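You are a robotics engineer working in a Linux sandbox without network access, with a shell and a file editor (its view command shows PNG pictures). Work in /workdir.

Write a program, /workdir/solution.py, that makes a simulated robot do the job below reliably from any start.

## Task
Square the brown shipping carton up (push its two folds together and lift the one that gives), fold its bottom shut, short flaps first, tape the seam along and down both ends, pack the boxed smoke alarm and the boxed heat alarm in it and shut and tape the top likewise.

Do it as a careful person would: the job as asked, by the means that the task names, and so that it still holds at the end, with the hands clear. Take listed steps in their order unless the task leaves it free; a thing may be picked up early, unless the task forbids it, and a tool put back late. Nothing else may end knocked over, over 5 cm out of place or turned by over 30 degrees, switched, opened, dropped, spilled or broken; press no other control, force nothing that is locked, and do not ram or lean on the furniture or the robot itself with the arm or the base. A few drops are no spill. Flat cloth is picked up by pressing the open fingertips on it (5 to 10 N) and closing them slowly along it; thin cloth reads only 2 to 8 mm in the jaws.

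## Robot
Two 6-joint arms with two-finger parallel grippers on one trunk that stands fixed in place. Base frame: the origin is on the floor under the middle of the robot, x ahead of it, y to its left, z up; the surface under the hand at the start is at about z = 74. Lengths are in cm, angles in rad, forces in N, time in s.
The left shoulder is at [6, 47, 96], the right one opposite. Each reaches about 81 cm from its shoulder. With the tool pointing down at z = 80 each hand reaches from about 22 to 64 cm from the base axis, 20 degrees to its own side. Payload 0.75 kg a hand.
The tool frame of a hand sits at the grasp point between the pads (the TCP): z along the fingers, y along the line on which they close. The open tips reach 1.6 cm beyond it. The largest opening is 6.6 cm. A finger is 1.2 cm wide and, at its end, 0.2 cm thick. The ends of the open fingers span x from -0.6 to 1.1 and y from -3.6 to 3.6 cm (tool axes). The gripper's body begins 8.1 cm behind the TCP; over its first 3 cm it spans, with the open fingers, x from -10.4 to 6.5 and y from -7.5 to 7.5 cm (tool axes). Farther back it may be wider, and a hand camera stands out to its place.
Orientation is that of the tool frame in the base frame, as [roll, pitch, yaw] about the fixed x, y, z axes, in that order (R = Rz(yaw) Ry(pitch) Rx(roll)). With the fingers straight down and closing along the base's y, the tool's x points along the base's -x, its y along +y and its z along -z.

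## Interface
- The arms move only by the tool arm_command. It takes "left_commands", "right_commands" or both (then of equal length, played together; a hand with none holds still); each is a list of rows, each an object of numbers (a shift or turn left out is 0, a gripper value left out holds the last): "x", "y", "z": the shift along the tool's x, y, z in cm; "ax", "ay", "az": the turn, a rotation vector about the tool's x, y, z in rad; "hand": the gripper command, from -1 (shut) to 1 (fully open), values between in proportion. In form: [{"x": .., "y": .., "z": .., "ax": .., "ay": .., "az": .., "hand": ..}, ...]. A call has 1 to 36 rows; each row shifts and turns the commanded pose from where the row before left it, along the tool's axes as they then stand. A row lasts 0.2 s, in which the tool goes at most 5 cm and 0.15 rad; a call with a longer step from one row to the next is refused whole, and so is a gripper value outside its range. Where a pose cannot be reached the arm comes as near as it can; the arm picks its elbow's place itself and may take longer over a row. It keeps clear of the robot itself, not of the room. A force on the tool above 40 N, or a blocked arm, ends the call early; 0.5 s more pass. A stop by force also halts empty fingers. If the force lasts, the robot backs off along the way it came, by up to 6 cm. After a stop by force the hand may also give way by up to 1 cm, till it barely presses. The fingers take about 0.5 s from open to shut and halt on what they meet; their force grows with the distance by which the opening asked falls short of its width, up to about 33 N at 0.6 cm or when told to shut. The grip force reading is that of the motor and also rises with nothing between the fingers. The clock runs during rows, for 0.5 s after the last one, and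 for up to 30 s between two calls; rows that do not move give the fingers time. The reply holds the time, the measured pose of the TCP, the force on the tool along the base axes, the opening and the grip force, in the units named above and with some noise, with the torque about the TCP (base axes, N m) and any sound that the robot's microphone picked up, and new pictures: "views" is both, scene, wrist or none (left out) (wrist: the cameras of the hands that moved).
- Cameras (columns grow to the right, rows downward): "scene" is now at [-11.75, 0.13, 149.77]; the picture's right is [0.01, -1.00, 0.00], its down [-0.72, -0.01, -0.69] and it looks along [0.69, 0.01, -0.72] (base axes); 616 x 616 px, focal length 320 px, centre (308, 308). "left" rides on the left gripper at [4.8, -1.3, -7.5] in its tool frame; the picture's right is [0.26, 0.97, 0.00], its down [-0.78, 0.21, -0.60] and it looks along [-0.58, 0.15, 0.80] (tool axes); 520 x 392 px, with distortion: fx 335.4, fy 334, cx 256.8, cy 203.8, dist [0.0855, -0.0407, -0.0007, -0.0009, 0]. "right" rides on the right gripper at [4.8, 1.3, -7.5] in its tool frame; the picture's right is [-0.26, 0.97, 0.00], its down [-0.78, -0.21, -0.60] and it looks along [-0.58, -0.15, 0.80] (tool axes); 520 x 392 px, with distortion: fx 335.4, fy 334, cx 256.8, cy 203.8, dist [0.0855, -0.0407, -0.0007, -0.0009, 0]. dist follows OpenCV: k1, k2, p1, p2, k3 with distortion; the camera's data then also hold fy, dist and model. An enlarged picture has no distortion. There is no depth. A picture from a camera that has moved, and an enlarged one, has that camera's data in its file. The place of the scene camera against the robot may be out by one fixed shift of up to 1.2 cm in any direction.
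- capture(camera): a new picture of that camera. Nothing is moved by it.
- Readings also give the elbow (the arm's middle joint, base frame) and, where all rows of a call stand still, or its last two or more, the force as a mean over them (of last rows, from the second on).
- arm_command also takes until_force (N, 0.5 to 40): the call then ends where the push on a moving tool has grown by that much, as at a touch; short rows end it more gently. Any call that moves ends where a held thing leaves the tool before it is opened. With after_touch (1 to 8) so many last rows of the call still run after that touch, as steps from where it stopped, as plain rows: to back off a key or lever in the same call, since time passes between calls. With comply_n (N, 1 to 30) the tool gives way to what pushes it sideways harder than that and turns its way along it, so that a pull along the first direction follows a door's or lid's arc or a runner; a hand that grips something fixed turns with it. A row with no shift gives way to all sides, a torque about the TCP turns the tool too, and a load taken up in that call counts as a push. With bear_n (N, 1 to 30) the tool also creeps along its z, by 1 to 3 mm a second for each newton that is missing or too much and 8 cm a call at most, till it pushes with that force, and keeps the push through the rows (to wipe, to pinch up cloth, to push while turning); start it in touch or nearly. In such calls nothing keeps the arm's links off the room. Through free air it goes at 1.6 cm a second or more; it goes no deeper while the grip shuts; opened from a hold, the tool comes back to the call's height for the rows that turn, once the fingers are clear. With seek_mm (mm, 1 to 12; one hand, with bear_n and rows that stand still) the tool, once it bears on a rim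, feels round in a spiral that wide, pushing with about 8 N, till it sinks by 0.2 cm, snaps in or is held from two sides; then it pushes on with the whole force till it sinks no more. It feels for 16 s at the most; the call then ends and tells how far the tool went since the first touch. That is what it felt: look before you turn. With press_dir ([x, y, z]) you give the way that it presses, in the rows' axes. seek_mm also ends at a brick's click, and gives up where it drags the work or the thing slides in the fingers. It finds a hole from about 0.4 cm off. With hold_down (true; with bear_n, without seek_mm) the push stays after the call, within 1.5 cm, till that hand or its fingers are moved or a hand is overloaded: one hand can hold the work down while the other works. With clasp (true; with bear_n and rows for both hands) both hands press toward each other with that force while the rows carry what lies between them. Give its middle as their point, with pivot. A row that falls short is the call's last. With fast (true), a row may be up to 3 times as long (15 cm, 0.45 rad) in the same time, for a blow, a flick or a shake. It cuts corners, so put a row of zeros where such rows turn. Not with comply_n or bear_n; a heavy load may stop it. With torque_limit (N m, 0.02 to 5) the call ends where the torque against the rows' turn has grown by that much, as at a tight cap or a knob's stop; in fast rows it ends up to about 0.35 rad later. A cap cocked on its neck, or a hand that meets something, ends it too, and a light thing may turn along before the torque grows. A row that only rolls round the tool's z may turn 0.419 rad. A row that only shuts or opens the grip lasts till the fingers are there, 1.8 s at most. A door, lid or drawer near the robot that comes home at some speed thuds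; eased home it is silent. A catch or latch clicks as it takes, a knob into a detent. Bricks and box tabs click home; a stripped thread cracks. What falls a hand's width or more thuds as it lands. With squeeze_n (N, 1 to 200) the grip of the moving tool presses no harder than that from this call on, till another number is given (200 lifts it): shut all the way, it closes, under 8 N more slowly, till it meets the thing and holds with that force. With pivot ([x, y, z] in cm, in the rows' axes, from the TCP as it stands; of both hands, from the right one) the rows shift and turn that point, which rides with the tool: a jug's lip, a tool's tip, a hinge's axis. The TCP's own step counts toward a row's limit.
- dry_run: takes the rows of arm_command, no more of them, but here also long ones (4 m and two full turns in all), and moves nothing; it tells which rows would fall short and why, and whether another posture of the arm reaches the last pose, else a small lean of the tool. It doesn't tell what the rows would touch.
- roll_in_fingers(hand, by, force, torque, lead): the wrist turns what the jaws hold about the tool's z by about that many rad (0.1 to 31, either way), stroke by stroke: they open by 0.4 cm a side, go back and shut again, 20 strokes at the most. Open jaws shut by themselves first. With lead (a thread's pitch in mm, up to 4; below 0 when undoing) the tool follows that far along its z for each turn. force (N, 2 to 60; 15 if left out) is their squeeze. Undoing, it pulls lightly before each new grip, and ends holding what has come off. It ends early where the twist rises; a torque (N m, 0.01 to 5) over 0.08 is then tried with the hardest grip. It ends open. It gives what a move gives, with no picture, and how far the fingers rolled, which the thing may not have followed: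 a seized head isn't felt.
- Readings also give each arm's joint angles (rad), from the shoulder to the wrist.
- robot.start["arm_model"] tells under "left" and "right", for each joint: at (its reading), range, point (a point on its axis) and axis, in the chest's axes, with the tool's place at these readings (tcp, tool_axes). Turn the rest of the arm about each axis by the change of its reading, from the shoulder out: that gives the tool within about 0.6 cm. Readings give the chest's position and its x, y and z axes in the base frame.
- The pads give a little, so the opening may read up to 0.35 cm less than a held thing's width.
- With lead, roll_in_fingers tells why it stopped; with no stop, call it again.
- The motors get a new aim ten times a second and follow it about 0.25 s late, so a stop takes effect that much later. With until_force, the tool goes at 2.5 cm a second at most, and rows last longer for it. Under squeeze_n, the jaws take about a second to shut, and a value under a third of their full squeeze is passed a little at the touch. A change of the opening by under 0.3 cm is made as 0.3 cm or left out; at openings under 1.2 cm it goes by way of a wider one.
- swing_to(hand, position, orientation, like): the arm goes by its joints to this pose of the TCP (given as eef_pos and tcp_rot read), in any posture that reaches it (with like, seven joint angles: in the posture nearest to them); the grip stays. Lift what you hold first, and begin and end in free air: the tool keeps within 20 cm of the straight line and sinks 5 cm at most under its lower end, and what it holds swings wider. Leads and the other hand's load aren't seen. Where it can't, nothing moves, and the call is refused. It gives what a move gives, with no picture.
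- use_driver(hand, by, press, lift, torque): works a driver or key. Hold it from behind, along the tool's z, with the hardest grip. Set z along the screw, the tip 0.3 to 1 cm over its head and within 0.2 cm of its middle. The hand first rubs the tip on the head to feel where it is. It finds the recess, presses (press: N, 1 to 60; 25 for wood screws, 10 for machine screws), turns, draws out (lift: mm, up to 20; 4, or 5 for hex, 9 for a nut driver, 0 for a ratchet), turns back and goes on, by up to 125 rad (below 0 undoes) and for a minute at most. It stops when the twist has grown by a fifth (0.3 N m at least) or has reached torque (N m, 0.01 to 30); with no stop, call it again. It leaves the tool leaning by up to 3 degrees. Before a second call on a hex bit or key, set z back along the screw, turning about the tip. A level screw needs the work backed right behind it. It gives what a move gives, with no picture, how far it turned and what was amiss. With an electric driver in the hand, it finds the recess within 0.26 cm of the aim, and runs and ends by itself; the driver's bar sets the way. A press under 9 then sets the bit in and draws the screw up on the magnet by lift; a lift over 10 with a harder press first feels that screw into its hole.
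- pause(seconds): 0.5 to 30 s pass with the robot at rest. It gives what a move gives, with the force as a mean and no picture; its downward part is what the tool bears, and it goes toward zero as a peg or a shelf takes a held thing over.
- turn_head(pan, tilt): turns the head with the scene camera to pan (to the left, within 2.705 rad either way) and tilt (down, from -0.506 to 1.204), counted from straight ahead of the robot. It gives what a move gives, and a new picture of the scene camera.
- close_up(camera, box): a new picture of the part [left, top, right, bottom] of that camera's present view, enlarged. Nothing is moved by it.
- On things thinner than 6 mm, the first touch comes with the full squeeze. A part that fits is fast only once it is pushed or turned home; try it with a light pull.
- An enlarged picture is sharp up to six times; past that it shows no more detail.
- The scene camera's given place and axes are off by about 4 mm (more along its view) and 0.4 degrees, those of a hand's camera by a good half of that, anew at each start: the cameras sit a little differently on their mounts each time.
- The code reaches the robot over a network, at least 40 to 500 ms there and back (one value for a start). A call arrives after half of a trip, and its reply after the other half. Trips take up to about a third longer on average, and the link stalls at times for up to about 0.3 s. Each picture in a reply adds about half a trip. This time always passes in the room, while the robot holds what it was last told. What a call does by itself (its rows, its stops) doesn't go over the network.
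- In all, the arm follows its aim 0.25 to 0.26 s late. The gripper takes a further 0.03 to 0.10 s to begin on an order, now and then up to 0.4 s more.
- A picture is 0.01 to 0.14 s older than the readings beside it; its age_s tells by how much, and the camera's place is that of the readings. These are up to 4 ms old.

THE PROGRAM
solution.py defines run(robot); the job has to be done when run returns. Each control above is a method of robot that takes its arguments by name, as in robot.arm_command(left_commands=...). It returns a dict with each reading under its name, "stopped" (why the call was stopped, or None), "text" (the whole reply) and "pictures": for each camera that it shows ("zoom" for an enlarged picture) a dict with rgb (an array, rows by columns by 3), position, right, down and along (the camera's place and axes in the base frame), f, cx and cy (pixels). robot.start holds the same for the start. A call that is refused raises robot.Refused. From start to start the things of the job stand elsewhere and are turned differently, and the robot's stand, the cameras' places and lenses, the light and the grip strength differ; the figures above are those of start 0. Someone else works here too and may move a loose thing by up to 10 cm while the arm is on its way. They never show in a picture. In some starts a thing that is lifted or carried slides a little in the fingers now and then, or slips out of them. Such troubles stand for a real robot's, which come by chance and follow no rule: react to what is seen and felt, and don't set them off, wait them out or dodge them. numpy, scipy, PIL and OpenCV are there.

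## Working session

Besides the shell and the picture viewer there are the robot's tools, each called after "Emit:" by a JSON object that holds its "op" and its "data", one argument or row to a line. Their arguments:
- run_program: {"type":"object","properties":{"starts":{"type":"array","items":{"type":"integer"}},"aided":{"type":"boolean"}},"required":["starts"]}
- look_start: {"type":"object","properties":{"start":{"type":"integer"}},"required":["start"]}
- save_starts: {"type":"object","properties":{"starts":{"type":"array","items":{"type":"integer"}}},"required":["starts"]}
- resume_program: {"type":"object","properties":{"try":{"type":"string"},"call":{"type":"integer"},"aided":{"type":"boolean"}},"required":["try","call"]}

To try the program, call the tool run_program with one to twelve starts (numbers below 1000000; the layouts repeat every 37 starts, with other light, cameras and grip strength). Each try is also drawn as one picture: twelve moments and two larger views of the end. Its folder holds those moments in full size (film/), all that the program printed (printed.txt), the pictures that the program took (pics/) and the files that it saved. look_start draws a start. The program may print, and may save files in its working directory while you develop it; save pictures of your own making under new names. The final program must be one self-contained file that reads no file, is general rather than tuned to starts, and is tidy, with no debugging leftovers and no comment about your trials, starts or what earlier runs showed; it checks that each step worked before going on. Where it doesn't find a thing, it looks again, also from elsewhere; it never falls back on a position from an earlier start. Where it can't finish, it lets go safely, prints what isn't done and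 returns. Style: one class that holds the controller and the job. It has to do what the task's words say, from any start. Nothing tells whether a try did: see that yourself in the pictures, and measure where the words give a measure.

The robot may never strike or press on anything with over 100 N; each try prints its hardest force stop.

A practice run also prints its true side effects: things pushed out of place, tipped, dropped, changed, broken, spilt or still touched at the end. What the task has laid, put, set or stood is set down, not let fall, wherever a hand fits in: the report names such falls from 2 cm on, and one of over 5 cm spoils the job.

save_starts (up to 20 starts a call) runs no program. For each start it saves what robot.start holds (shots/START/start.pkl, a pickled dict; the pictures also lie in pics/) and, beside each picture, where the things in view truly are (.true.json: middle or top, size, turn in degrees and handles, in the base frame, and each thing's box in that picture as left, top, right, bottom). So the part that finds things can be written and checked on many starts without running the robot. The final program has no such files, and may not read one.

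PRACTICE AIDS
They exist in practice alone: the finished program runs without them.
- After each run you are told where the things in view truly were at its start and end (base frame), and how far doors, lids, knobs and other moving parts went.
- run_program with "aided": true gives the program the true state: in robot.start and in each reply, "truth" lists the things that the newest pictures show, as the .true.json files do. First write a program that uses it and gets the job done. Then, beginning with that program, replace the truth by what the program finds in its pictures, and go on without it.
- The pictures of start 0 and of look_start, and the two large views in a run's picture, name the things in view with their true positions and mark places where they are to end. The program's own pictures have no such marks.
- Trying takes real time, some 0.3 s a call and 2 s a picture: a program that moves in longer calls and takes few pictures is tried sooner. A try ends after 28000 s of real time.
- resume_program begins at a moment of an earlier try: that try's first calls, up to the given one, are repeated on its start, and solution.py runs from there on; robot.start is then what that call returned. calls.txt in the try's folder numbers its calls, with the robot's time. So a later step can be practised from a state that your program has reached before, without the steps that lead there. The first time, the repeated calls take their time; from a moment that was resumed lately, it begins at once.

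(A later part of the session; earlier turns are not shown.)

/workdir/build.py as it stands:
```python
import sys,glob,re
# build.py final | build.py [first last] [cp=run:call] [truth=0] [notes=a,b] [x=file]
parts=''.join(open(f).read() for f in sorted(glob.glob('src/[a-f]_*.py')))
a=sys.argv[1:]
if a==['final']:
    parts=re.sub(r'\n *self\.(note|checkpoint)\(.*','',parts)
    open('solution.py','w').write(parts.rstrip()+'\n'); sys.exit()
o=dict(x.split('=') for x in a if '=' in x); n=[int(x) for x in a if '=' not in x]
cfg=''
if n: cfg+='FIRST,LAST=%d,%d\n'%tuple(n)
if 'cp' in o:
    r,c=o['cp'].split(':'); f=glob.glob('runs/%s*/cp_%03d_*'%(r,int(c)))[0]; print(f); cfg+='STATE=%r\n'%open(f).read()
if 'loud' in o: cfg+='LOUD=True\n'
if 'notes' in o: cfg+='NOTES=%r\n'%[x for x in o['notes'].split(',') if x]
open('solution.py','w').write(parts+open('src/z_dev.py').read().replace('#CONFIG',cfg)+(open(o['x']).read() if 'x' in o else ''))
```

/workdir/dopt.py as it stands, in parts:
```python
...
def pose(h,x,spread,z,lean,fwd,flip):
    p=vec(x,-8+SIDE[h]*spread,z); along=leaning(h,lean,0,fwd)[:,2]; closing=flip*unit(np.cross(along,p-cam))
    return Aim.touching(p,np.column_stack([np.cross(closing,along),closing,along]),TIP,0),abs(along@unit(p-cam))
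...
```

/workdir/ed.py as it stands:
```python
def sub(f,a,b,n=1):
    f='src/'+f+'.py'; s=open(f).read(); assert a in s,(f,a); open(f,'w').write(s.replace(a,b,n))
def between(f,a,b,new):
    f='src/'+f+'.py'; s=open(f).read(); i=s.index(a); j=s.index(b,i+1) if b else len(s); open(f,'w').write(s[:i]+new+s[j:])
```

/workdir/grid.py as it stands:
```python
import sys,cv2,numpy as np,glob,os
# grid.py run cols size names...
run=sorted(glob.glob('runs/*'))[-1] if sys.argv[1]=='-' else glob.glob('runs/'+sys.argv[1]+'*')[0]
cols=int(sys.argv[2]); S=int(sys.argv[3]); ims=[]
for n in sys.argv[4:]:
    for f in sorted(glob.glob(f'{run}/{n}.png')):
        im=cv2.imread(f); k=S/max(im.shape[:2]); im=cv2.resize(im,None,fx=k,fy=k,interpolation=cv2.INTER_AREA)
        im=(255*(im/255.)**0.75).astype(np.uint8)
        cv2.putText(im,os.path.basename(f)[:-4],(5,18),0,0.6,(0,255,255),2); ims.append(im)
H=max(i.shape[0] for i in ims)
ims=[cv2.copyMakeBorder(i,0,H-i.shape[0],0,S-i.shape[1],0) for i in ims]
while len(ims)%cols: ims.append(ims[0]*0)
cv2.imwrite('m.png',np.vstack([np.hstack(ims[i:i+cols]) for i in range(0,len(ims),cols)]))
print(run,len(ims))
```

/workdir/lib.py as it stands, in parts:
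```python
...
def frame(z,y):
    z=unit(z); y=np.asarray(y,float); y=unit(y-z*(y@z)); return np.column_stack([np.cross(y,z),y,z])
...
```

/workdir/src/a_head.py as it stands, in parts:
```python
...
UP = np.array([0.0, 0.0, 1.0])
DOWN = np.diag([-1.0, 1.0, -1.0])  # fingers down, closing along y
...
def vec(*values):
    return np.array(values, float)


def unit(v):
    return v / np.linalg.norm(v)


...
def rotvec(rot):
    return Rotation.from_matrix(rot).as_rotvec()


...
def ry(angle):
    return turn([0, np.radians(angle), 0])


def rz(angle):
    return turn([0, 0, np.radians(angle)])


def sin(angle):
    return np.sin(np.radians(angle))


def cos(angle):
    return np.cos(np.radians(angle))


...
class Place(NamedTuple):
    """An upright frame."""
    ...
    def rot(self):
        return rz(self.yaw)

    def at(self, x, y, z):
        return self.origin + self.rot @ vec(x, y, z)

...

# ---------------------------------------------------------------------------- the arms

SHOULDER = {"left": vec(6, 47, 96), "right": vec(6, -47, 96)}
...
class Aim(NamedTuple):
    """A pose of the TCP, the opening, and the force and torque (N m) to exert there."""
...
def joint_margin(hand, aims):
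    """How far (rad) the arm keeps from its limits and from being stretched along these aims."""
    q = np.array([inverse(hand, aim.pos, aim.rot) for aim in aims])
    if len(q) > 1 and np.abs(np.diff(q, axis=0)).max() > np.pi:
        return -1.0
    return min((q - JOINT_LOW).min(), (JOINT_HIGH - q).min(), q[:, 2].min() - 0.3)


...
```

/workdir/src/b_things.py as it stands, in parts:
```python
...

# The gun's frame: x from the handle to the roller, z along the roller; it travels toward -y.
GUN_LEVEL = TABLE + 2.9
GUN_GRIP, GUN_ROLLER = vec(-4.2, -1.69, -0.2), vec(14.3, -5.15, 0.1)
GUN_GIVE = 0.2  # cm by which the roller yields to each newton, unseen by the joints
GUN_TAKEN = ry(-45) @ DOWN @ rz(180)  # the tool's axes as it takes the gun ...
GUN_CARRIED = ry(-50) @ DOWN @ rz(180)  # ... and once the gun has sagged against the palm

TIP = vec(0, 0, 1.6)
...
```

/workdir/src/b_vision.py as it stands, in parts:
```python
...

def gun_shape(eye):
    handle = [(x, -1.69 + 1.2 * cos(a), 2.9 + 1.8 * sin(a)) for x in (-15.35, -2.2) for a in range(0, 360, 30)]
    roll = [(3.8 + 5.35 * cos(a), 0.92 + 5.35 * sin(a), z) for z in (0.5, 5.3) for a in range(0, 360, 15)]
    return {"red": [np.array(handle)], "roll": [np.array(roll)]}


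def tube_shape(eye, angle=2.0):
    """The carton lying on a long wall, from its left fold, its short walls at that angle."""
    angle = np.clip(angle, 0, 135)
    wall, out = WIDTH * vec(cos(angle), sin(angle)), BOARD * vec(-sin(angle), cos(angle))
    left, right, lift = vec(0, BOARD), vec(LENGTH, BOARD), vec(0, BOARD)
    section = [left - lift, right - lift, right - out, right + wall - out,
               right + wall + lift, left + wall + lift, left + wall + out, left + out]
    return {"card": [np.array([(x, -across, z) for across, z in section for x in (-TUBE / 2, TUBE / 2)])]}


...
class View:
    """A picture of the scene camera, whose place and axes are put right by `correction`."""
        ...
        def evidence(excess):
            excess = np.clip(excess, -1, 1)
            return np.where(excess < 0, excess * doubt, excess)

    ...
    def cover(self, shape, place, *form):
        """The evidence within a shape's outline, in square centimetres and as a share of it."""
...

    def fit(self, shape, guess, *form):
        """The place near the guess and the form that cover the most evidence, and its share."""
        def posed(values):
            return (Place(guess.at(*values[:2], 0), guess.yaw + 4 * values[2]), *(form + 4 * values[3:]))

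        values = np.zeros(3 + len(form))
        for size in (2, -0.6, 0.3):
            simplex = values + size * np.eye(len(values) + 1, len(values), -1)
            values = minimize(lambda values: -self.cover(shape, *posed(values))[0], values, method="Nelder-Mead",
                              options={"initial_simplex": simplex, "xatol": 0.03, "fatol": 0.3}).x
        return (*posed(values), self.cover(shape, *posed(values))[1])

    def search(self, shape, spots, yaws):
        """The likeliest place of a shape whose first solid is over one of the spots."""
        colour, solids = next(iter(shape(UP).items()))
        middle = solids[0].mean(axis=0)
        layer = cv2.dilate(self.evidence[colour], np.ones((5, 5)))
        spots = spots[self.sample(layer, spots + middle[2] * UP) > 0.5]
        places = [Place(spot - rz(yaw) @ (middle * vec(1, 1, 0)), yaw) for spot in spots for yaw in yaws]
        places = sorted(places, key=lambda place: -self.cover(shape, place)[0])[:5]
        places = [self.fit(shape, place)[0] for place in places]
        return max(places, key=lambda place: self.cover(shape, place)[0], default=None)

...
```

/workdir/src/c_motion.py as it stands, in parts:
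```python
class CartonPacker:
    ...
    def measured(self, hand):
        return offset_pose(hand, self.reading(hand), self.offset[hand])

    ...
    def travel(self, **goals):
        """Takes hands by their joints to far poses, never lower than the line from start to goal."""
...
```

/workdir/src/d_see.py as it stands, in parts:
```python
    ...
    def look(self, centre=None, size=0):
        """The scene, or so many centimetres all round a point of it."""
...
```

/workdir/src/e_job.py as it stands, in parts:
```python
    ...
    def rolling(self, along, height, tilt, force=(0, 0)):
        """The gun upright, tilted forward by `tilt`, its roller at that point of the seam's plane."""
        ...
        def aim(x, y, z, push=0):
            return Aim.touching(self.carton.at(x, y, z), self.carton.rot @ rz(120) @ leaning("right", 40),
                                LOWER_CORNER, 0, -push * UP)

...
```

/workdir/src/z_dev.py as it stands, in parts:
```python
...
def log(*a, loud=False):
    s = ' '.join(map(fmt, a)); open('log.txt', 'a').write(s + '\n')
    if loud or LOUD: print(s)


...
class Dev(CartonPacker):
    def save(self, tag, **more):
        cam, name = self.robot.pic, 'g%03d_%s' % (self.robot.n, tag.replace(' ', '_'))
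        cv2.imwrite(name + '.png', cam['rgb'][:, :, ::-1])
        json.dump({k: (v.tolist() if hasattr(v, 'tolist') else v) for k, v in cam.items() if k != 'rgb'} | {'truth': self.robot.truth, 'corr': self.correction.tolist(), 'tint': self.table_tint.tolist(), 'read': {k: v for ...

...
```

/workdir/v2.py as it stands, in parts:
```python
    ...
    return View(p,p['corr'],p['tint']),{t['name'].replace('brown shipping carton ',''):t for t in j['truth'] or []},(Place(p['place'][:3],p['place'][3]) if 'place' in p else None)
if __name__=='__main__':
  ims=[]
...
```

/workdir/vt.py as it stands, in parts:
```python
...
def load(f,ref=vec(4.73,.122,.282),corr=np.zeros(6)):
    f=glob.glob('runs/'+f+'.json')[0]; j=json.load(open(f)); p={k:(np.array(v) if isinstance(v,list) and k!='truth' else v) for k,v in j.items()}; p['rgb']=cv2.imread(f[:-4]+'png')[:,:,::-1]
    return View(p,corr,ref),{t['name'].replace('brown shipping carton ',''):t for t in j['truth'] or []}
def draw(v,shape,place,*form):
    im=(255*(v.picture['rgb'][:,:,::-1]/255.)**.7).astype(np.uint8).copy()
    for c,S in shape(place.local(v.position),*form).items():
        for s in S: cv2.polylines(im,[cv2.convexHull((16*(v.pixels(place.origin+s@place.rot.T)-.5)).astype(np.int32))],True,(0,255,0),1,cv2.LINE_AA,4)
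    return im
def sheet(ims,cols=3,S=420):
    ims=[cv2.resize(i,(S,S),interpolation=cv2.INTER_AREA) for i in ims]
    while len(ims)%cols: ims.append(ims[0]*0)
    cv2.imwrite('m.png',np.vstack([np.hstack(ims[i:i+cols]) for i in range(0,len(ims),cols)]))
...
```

View /workdir/m.png

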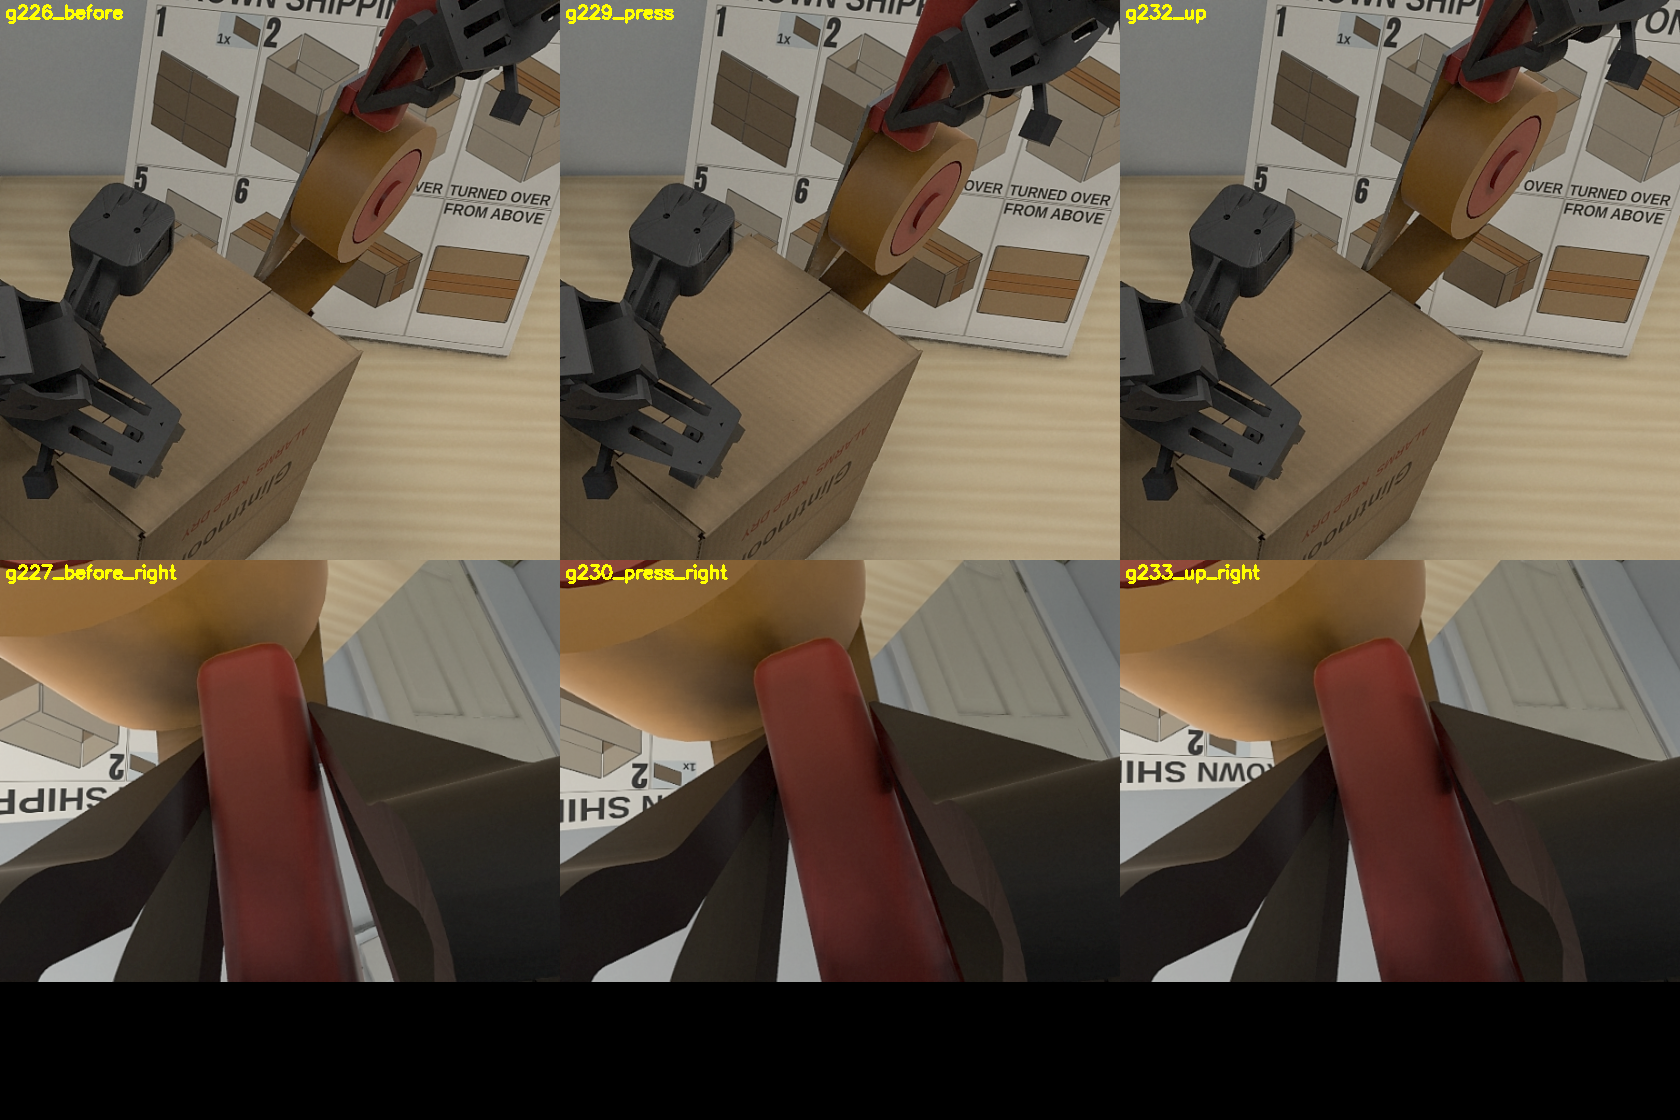

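```bash
cd /workdir; ls runs/076_start5/film; sed -n 220,247p runs/076_start5/calls.txt | tr '\n' ';'; python3 - <<'EOF'
import cv2,glob,numpy as np
fs=sorted(glob.glob('runs/076_start5/film/*'))
ims=[cv2.imread(f) for f in fs]
print([i.shape for i in ims][:2])
c=[cv2.resize(ims[k][60:330,200:470],None,fx=2.2,fy=2.2,interpolation=cv2.INTER_CUBIC) for k in (5,6,7)]
cv2.imwrite('m.png',np.hstack(c))
EOF
```

```text
00_294s.png
01_320s.png
02_359s.png
03_381s.png
04_414s.png
05_460s.png
06_514s.png
07_542s.png
08_603s.png
09_610s.png
10_613s.png
11_643s.png
220 446.8 s arm_command;221 448.8 s arm_command;222 451.9 s arm_command;223 453.1 s arm_command;224 454.2 s arm_command;225 456.0 s arm_command;226 458.3 s arm_command;227 459.5 s arm_command;228 460.6 s arm_command;229 461.6 s arm_command;230 462.7 s arm_command;231 463.8 s arm_command;232 465.4 s arm_command;233 468.3 s arm_command;234 470.1 s arm_command;235 471.8 s arm_command;236 475.9 s arm_command;237 478.9 s arm_command;238 486.4 s arm_command;239 489.1 s arm_command;240 490.7 s arm_command;241 491.8 s arm_command;242 492.8 s arm_command;243 494.5 s arm_command;244 496.5 s arm_command;245 500.2 s arm_command;246 503.7 s arm_command;247 506.6 s arm_command;[(400, 640, 3), (400, 640, 3)]
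```

View /workdir/m.png

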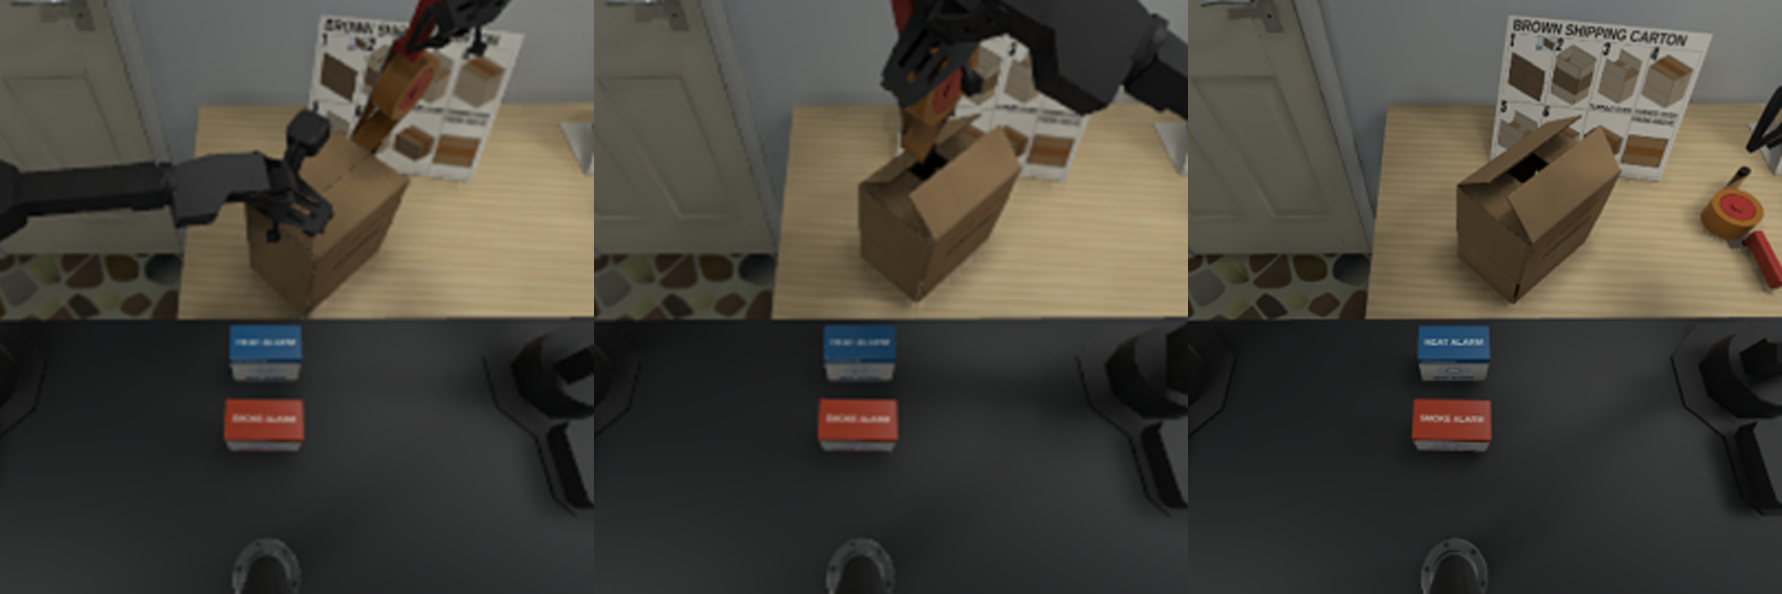

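```bash
cd /workdir; ls runs/077_start5/film | tr '\n' ' '; python3 - <<'EOF'
import cv2,glob,numpy as np
a=cv2.imread('runs/076_start5/film/05_460s.png'); b=cv2.imread(sorted(glob.glob('runs/077_start5/film/*'))[-1])
c=[cv2.resize(i[40:180,310:450],None,fx=5,fy=5,interpolation=cv2.INTER_CUBIC) for i in (a,b)]
cv2.imwrite('m.png',np.hstack(c))
EOF
```

```text
00_294s.png 01_312s.png 02_328s.png 03_348s.png 04_368s.png 05_388s.png 06_388s.png 07_409s.png 08_431s.png 09_454s.png 10_455s.png 11_462s.png 
```

View /workdir/m.png

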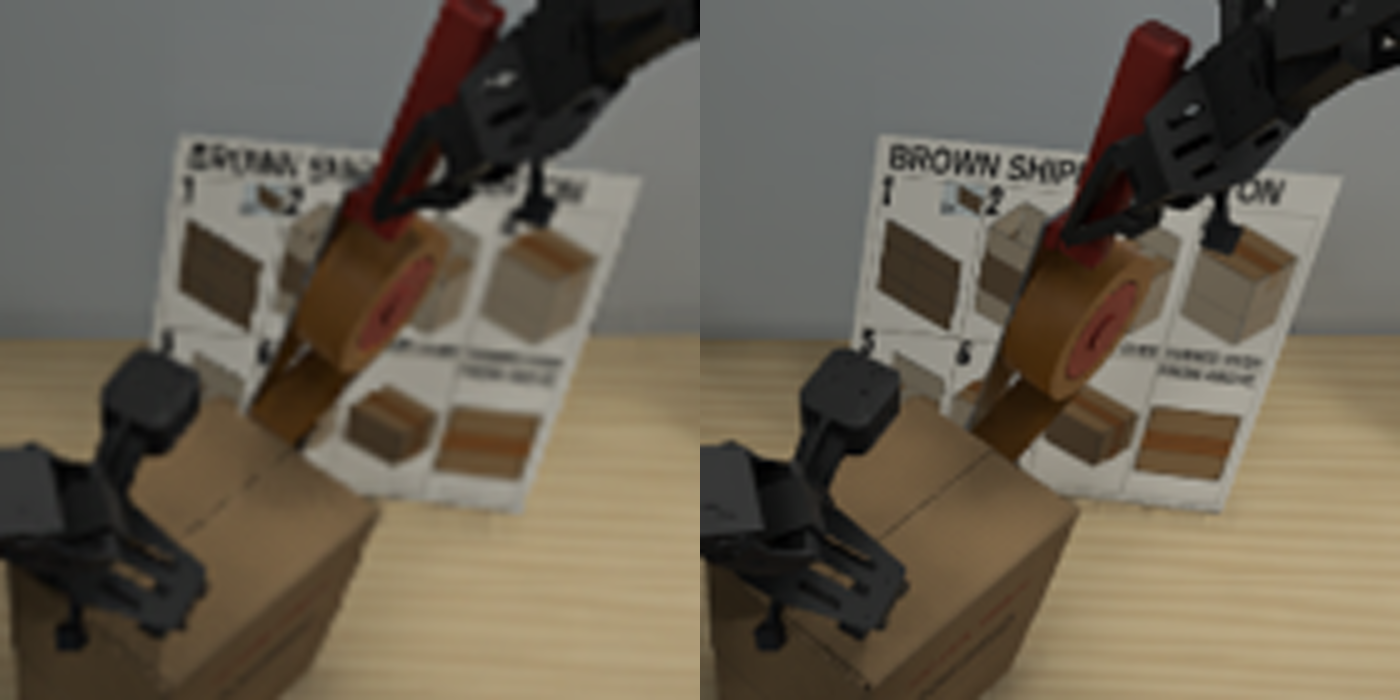

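```bash
cd /workdir
cat > x5.py <<'EOF'

def snap(job, tag, centre, size=16, wrist=None):
    job.look(centre, size); job.save(tag, tool=[job.measured('right').pos.tolist(), job.measured('right').rot.tolist()])
    T = job.robot.T
    g = T.get('red tape gun')
    log(tag, g and {k: v for k, v in g.items() if k in ('centre', 'yaw', 'handles', 'tilt')}, ' '.join(job.robot.heard)); job.robot.heard.clear()

def custom(job):
    self = job
    self.roller = GUN_CARRIED.T @ (GUN_ROLLER - GUN_GRIP)
    snap(job, 'level', self.aim['right'].pos, 22)
    for i, (p, yaw, tilt) in enumerate((((38, -40, 90), 51, 0), ((38, -40, 95), 51, -30), ((32, -34, 92), 53, 0), ((42, -30, 96), 60, -15))):
        self.carton = Place(vec(*p), yaw)
        a = self.rolling(0, 0, tilt)
        log(joint_margin('right', [a]))
        self.travel(right=a)
        snap(job, 'show%d' % i, self.aim['right'].pos - 4 * UP, 20)
EOF
python3 build.py cp=076_start5:219 x=x5.py loud=1
```

```text
runs/076_start5/cp_219_gun_bottom.b64
```

Emit:
{"op": "resume_program", "data": {
  "try": "076_start5",
  "call": 219,
  "aided": true
}}

```text
start 5: the program ran to its end; ended at 463 s after 11 calls; force stops 0; side effects: shipper back bottom is still touched; shipper front bottom is still touched; sh gun is still touched; sh smoke is still touched; sh heat is still touched; picture: runs/078_start5/film.png
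truly, at the start (base frame, cm): brown shipping carton middle [34.3, -24.0, 74.2], turned -62.0 degrees; boxed smoke alarm middle [30.8, 4.6, 79.2], turned 70.0 degrees; brown shipping carton inside top [29.3, -26.7, 82.8], turned -62.0 degrees; boxed heat alarm middle [48.6, 4.4, 79.2], turned 162.0 degrees; brown shipping carton back wall middle [42.3, -39.0, 75.2], turned to 178.0 degrees (shut 90.0, open 0.0); brown shipping carton back bottom flap middle [32.9, -44.0, 75.2], turned to 0.0 degrees (shut 90.0, open 0.0); brown shipping carton back top flap middle [51.7, -34.1, 75.2], turned to -0.0 degrees (shut 90.0, open 0.0); brown shipping carton left top flap middle [41.7, -16.1, 74.9], turned to 0.0 degrees (shut 90.0, open 0.0); red tape gun middle [42.4, -63.8, 76.9], turned 5.0 degrees; brown shipping carton left wall middle [32.7, -20.9, 74.9], turned to 2.0 degrees (shut 90.0, open 0.0); brown shipping carton front bottom flap middle [24.9, -29.0, 74.2], turned to 0.0 degrees (shut 90.0, open 0.0); brown shipping carton front top flap middle [43.7, -19.0, 74.2], turned to 0.0 degrees (shut 90.0, open 0.0); brown shipping carton left bottom flap middle [23.6, -25.7, 74.9], turned to 0.0 degrees (shut 90.0, open 0.0); carton leaflet middle [72.3, -32.0, 87.3], turned -100.0 degrees
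truly, at the end (base frame, cm): brown shipping carton middle [30.9, -17.0, 88.9], turned -46.0 degrees; boxed smoke alarm middle [-2.1, 0.2, 88.5], turned -91.0 degrees; brown shipping carton inside top [37.1, -11.0, 94.6], turned -46.0 degrees; boxed heat alarm middle [9.0, -0.1, 88.5], turned -90.0 degrees; brown shipping carton left bottom flap middle [31.8, -5.6, 94.8], turned to 90.0 degrees (shut 90.0, open 0.0); red tape gun middle [49.0, -34.4, 108.3], turned 132.0 degrees; brown shipping carton left wall middle [28.9, -2.4, 88.9], turned to 88.2 degrees (shut 90.0, open 0.0); brown shipping carton front bottom flap middle [34.0, -14.0, 95.2], turned to 90.2 degrees (shut 90.0, open 0.0); brown shipping carton back bottom flap middle [40.7, -8.3, 95.2], turned to 90.3 degrees (shut 90.0, open 0.0); brown shipping carton right bottom flap middle [42.9, -16.8, 94.8], turned to 90.0 degrees (shut 90.0, open 0.0); brown shipping carton left top flap middle [28.9, -2.4, 78.6], turned to 0.0 degrees (shut 90.0, open 0.0); brown shipping carton front top flap middle [30.9, -17.0, 78.3], turned to 0.6 degrees (shut 90.0, open 0.0); carton leaflet middle [72.3, -32.0, 87.3], turned -100.0 degrees
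truly, parts that move: brown shipping carton back wall turns from 90 (shut) to 0 (open) degrees: 178 at the start, 178 to 178 on the way, 178 at the end; brown shipping carton back bottom flap turns from 90 (shut) to 0 (open) degrees: 0 at the start, 0 to 90.3 on the way, 90.3 at the end; brown shipping carton back top flap turns from 90 (shut) to 0 (open) degrees: -0 at the start, -0 to -0 on the way, -0 at the end; brown shipping carton left top flap turns from 90 (shut) to 0 (open) degrees: 0 at the start, 0 to 0 on the way, 0 at the end; brown shipping carton left wall turns from 90 (shut) to 0 (open) degrees: 2 at the start, 2 to 88.2 on the way, 88.2 at the end; brown shipping carton front bottom flap turns from 90 (shut) to 0 (open) degrees: 0 at the start, 0 to 90.2 on the way, 90.2 at the end; brown shipping carton front top flap turns from 90 (shut) to 0 (open) degrees: 0 at the start, 0 to 0.6 on the way, 0.6 at the end; brown shipping carton left bottom flap turns from 90 (shut) to 0 (open) degrees: 0 at the start, 0 to 90 on the way, 90 at the end
level {'centre': [42.5, -63.5, 106.4], 'yaw': 5.0, 'tilt': 7, 'handles': [[33.5, -66.1, 107.5]]} 
1.01
show0 {'centre': [41.7, -43.2, 103.8], 'yaw': 62.0, 'tilt': 95, 'handles': [[39.9, -42.8, 113.1]]} 
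0.49
show1 {'centre': [46.6, -47.1, 104.5], 'yaw': 131.0, 'tilt': 95, 'handles': [[48.6, -49.9, 113.4]]} 
1.03
show2 {'centre': [35.9, -37.1, 105.9], 'yaw': 64.0, 'tilt': 95, 'handles': [[34.1, -36.8, 115.3]]} 
0.71
show3 {'centre': [49.0, -34.4, 108.3], 'yaw': 132.0, 'tilt': 95, 'handles': [[49.4, -35.6, 117.8]]}
```

```bash
cd /workdir; python3 grid.py - 3 560 'g*'
```

```text
runs/078_start5 6
```

View /workdir/m.png

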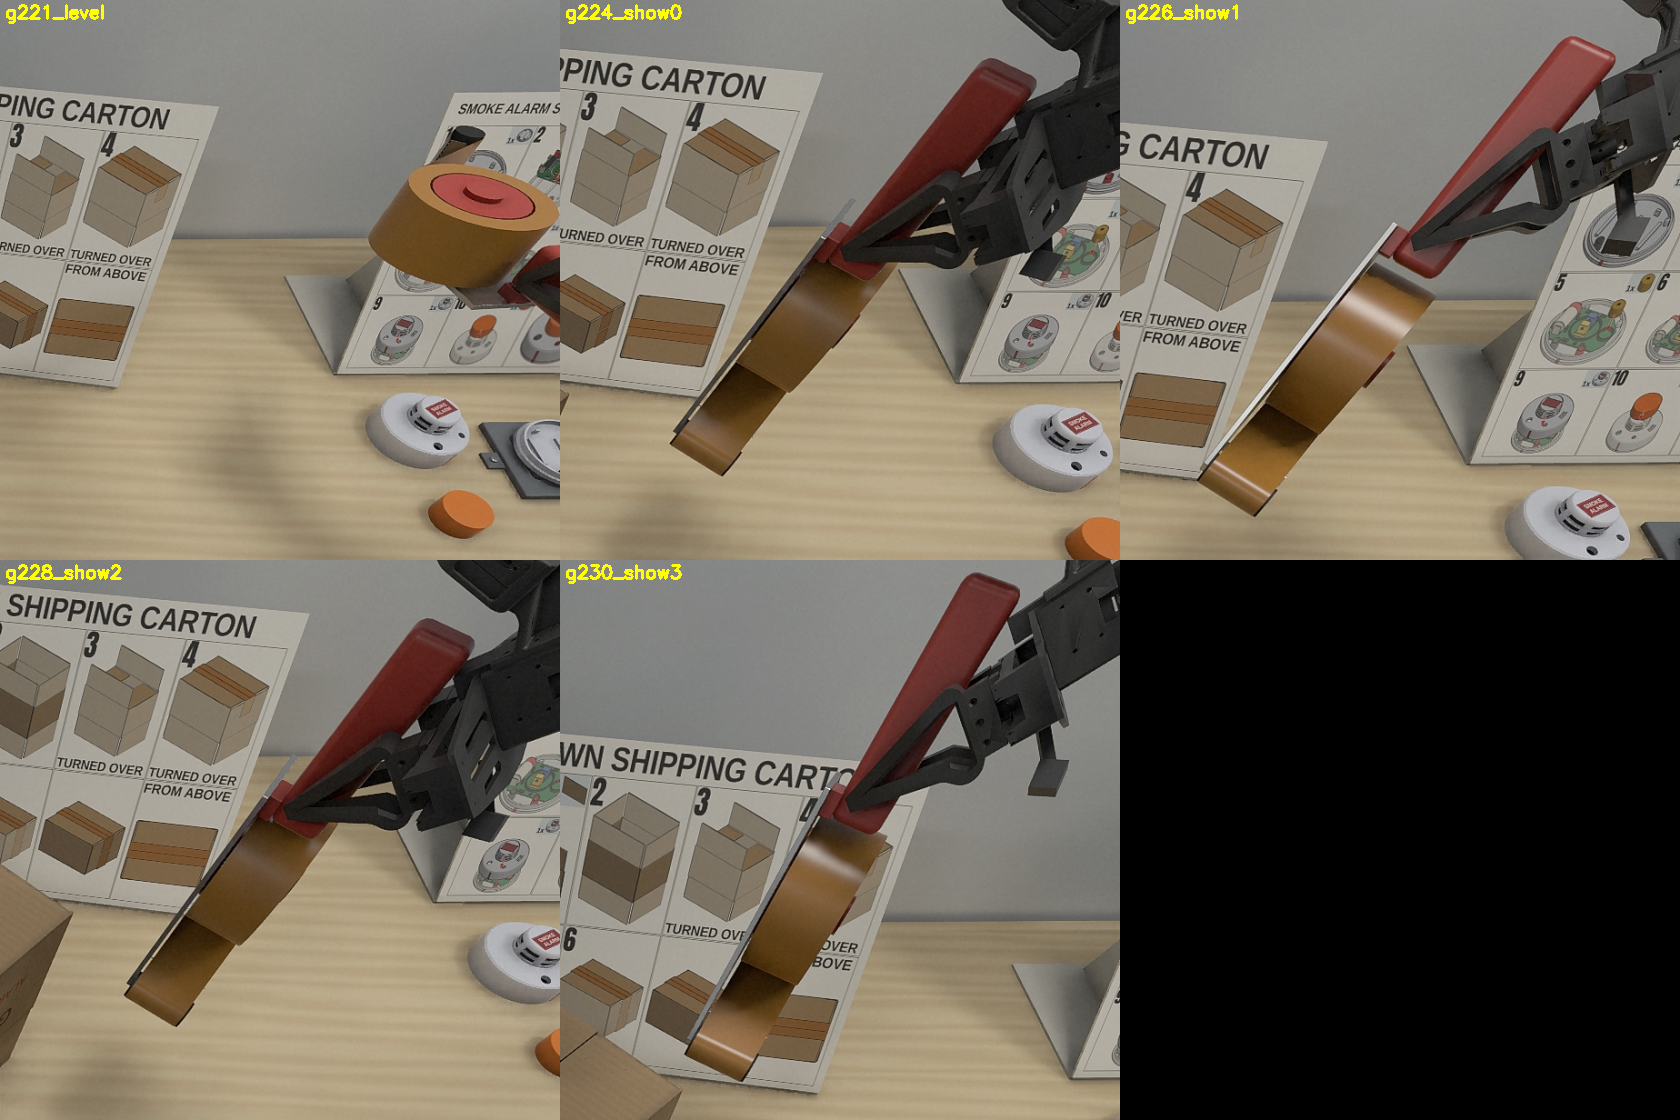

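```bash
cd /workdir; cat > /tmp/p.py <<'EOF'
from ed import *
between('b_things',"# The gun's frame","TIP =",'''# The gun's frame: x from the handle to the roller, z along the roller; it travels toward -y.
GUN_MIDDLE, GUN_ROLLER = vec(0, 0, 2.9), vec(14.3, -5.15, 2.95)
GUN_GIVE = 0.2  # cm by which the roller yields to each newton, unseen by the joints
GUN_GRASP = Aim(vec(-4.2, -1.69, 2.7), ry(-45) @ DOWN @ rz(180))
GUN_SAG = 8  # by which it turns in the pads, until its handle lies against the palm

''')
sub('a_head','''# ---------------------------------------------------------------------------- the arms
''','''class Frame(NamedTuple):
    """The frame of a thing that need not be upright."""
    origin: np.ndarray
    rot: np.ndarray

    @classmethod
    def held(cls, pose, grasp):
        """From the pose of the tool, and from its pose in the thing's frame."""
        rot = pose.rot @ grasp.rot.T
        return cls(pose.pos - rot @ grasp.pos, rot)

    def local(self, point):
        return (point - self.origin) @ self.rot


# ---------------------------------------------------------------------------- the arms
''')
between('b_vision','def gun_shape','def tube_shape','''def cylinder(x, y, radius, zs):
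    return np.array([(x + radius * cos(a), y + radius * sin(a), z) for z in zs for a in range(0, 360, 15)])


def gun_shape(eye):
    handle = np.array([(x, -1.69 + 1.2 * cos(a), 2.9 + 1.8 * sin(a)) for x in (-15.35, -2.2) for a in range(0, 360, 30)])
    roll, roller = cylinder(3.8, 0.92, 5.35, (0.55, 5.35)), cylinder(*GUN_ROLLER[:2], 1.1, (0.55, 5.35))
    edge_on = abs(unit(eye)[2]) < 0.3
    return {"red": [handle], "roll": [np.vstack([roll, roller]) if edge_on else roll]}


''')
between('b_vision','    def fit(self','    def search','''    def climb(self, shape, posed, count):
        """The values near zero at which `posed` puts the shape over the most evidence."""
        values = np.zeros(count)
        for size in (2, -0.6, 0.3):
            simplex = values + size * np.eye(count + 1, count, -1)
            values = minimize(lambda values: -self.cover(shape, *posed(values))[0], values, method="Nelder-Mead",
                              options={"initial_simplex": simplex, "xatol": 0.03, "fatol": 0.3}).x
        return values

    def fit(self, shape, guess, *form):
        """The best place near the guess and the best form, and their share of evidence."""
        def posed(values):
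            return (Place(guess.at(*values[:2], 0), guess.yaw + 4 * values[2]), *(form + 4 * values[3:]))

        best = posed(self.climb(shape, posed, 3 + len(form)))
        return (*best, self.cover(shape, *best)[1])

    def fit_grasp(self, shape, pose, grasp):
        """How a thing sits between pads that close along its y, and the share of evidence."""
        def slid(values):
            return Aim(grasp.pos + vec(values[0], 0, values[1]), ry(3 * values[2]) @ grasp.rot)

        best = slid(self.climb(shape, lambda values: [Frame.held(pose, slid(values))], 3))
        return best, self.cover(shape, Frame.held(pose, best))[1]

''')
EOF
python3 /tmp/p.py; cat v2.py | head -20; cat > v9.py <<'EOF'
exec(open('vt.py').read().split("if __name__")[0])
def loadg(f):
    f=glob.glob('runs/'+f+'.json')[0]; j=json.load(open(f)); p={k:(np.array(v) if isinstance(v,list) and k not in('truth','tool') else v) for k,v in j.items()}; p['rgb']=cv2.imread(f[:-4]+'png')[:,:,::-1]
    return View(p,p['corr'],p['tint']),{t['name'].replace('brown shipping carton ',''):t for t in j['truth'] or []},j
ims=[]
for i in range(4):
    v,T,j=loadg('078*/g*show%d'%i); pose=Aim(*map(np.array,j['tool']))
    g,share=v.fit_grasp(gun_shape,pose,GUN_GRASP._replace(rot=ry(-GUN_SAG)@GUN_GRASP.rot))
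    F=Frame.held(pose,g); t=T['red tape gun']
    print(g.pos,np.degrees(rotvec(g.rot@GUN_GRASP.rot.T)),share,'centre err',F.origin+F.rot@GUN_MIDDLE-t['centre'],'tilt',np.degrees(np.arccos(F.rot[2,2])),t['tilt'],'roller',g.rot.T@(GUN_ROLLER-g.pos))
    ims.append(draw(v,gun_shape,F))
sheet(ims,4,420)
EOF
python3 v9.py
```

```text
from vt import *
def loadg(f):
    j=json.load(open(f)); p={k:(np.array(v) if isinstance(v,list) and k!='truth' else v) for k,v in j.items()}; p['rgb']=cv2.imread(f[:-4]+'png')[:,:,::-1]
    return View(p,p['corr'],p['tint']),{t['name'].replace('brown shipping carton ',''):t for t in j['truth'] or []},(Place(p['place'][:3],p['place'][3]) if 'place' in p else None)
if __name__=='__main__':
  ims=[]
  for f in ['063_start0/g015_smoke_alarm','063_start0/g017_heat_alarm','063_start5/g017_heat_alarm','063_start12/g017_heat_alarm']:
    v,T,p=loadg('runs/'+f+'.json'); c='red' if 'smoke' in f else 'blue'
    ims+=[draw(v,box_shape(c),p),cv2.cvtColor((127+127*v.evidence[c]).astype(np.uint8),cv2.COLOR_GRAY2BGR)]
  sheet(ims,4,320)
[-5.09 -1.69  2.77] [ 0.   -8.33  0.  ] 0.5488614708052021 centre err [ 0.39  0.63 -0.19] tilt 94.61326267159264 95 roller [11.72  3.46 15.44]
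[-5.03 -1.69  2.76] [ 0.   -8.83  0.  ] 0.5226598018592657 centre err [ 0.31  0.67 -0.17] tilt 94.73544461271635 95 roller [11.56  3.46 15.49]
[-5.01 -1.69  2.65] [ 0.  -8.6  0. ] 0.6094915945335153 centre err [ 0.26  0.53 -0.05] tilt 94.96460820604794 95 roller [11.7   3.46 15.36]
[-4.71 -1.69  2.66] [ 0.   -8.71 -0.  ] 0.5830780133928571 centre err [0.2  0.67 0.14] tilt 94.94585233876471 95 roller [11.49  3.46 15.15]
```

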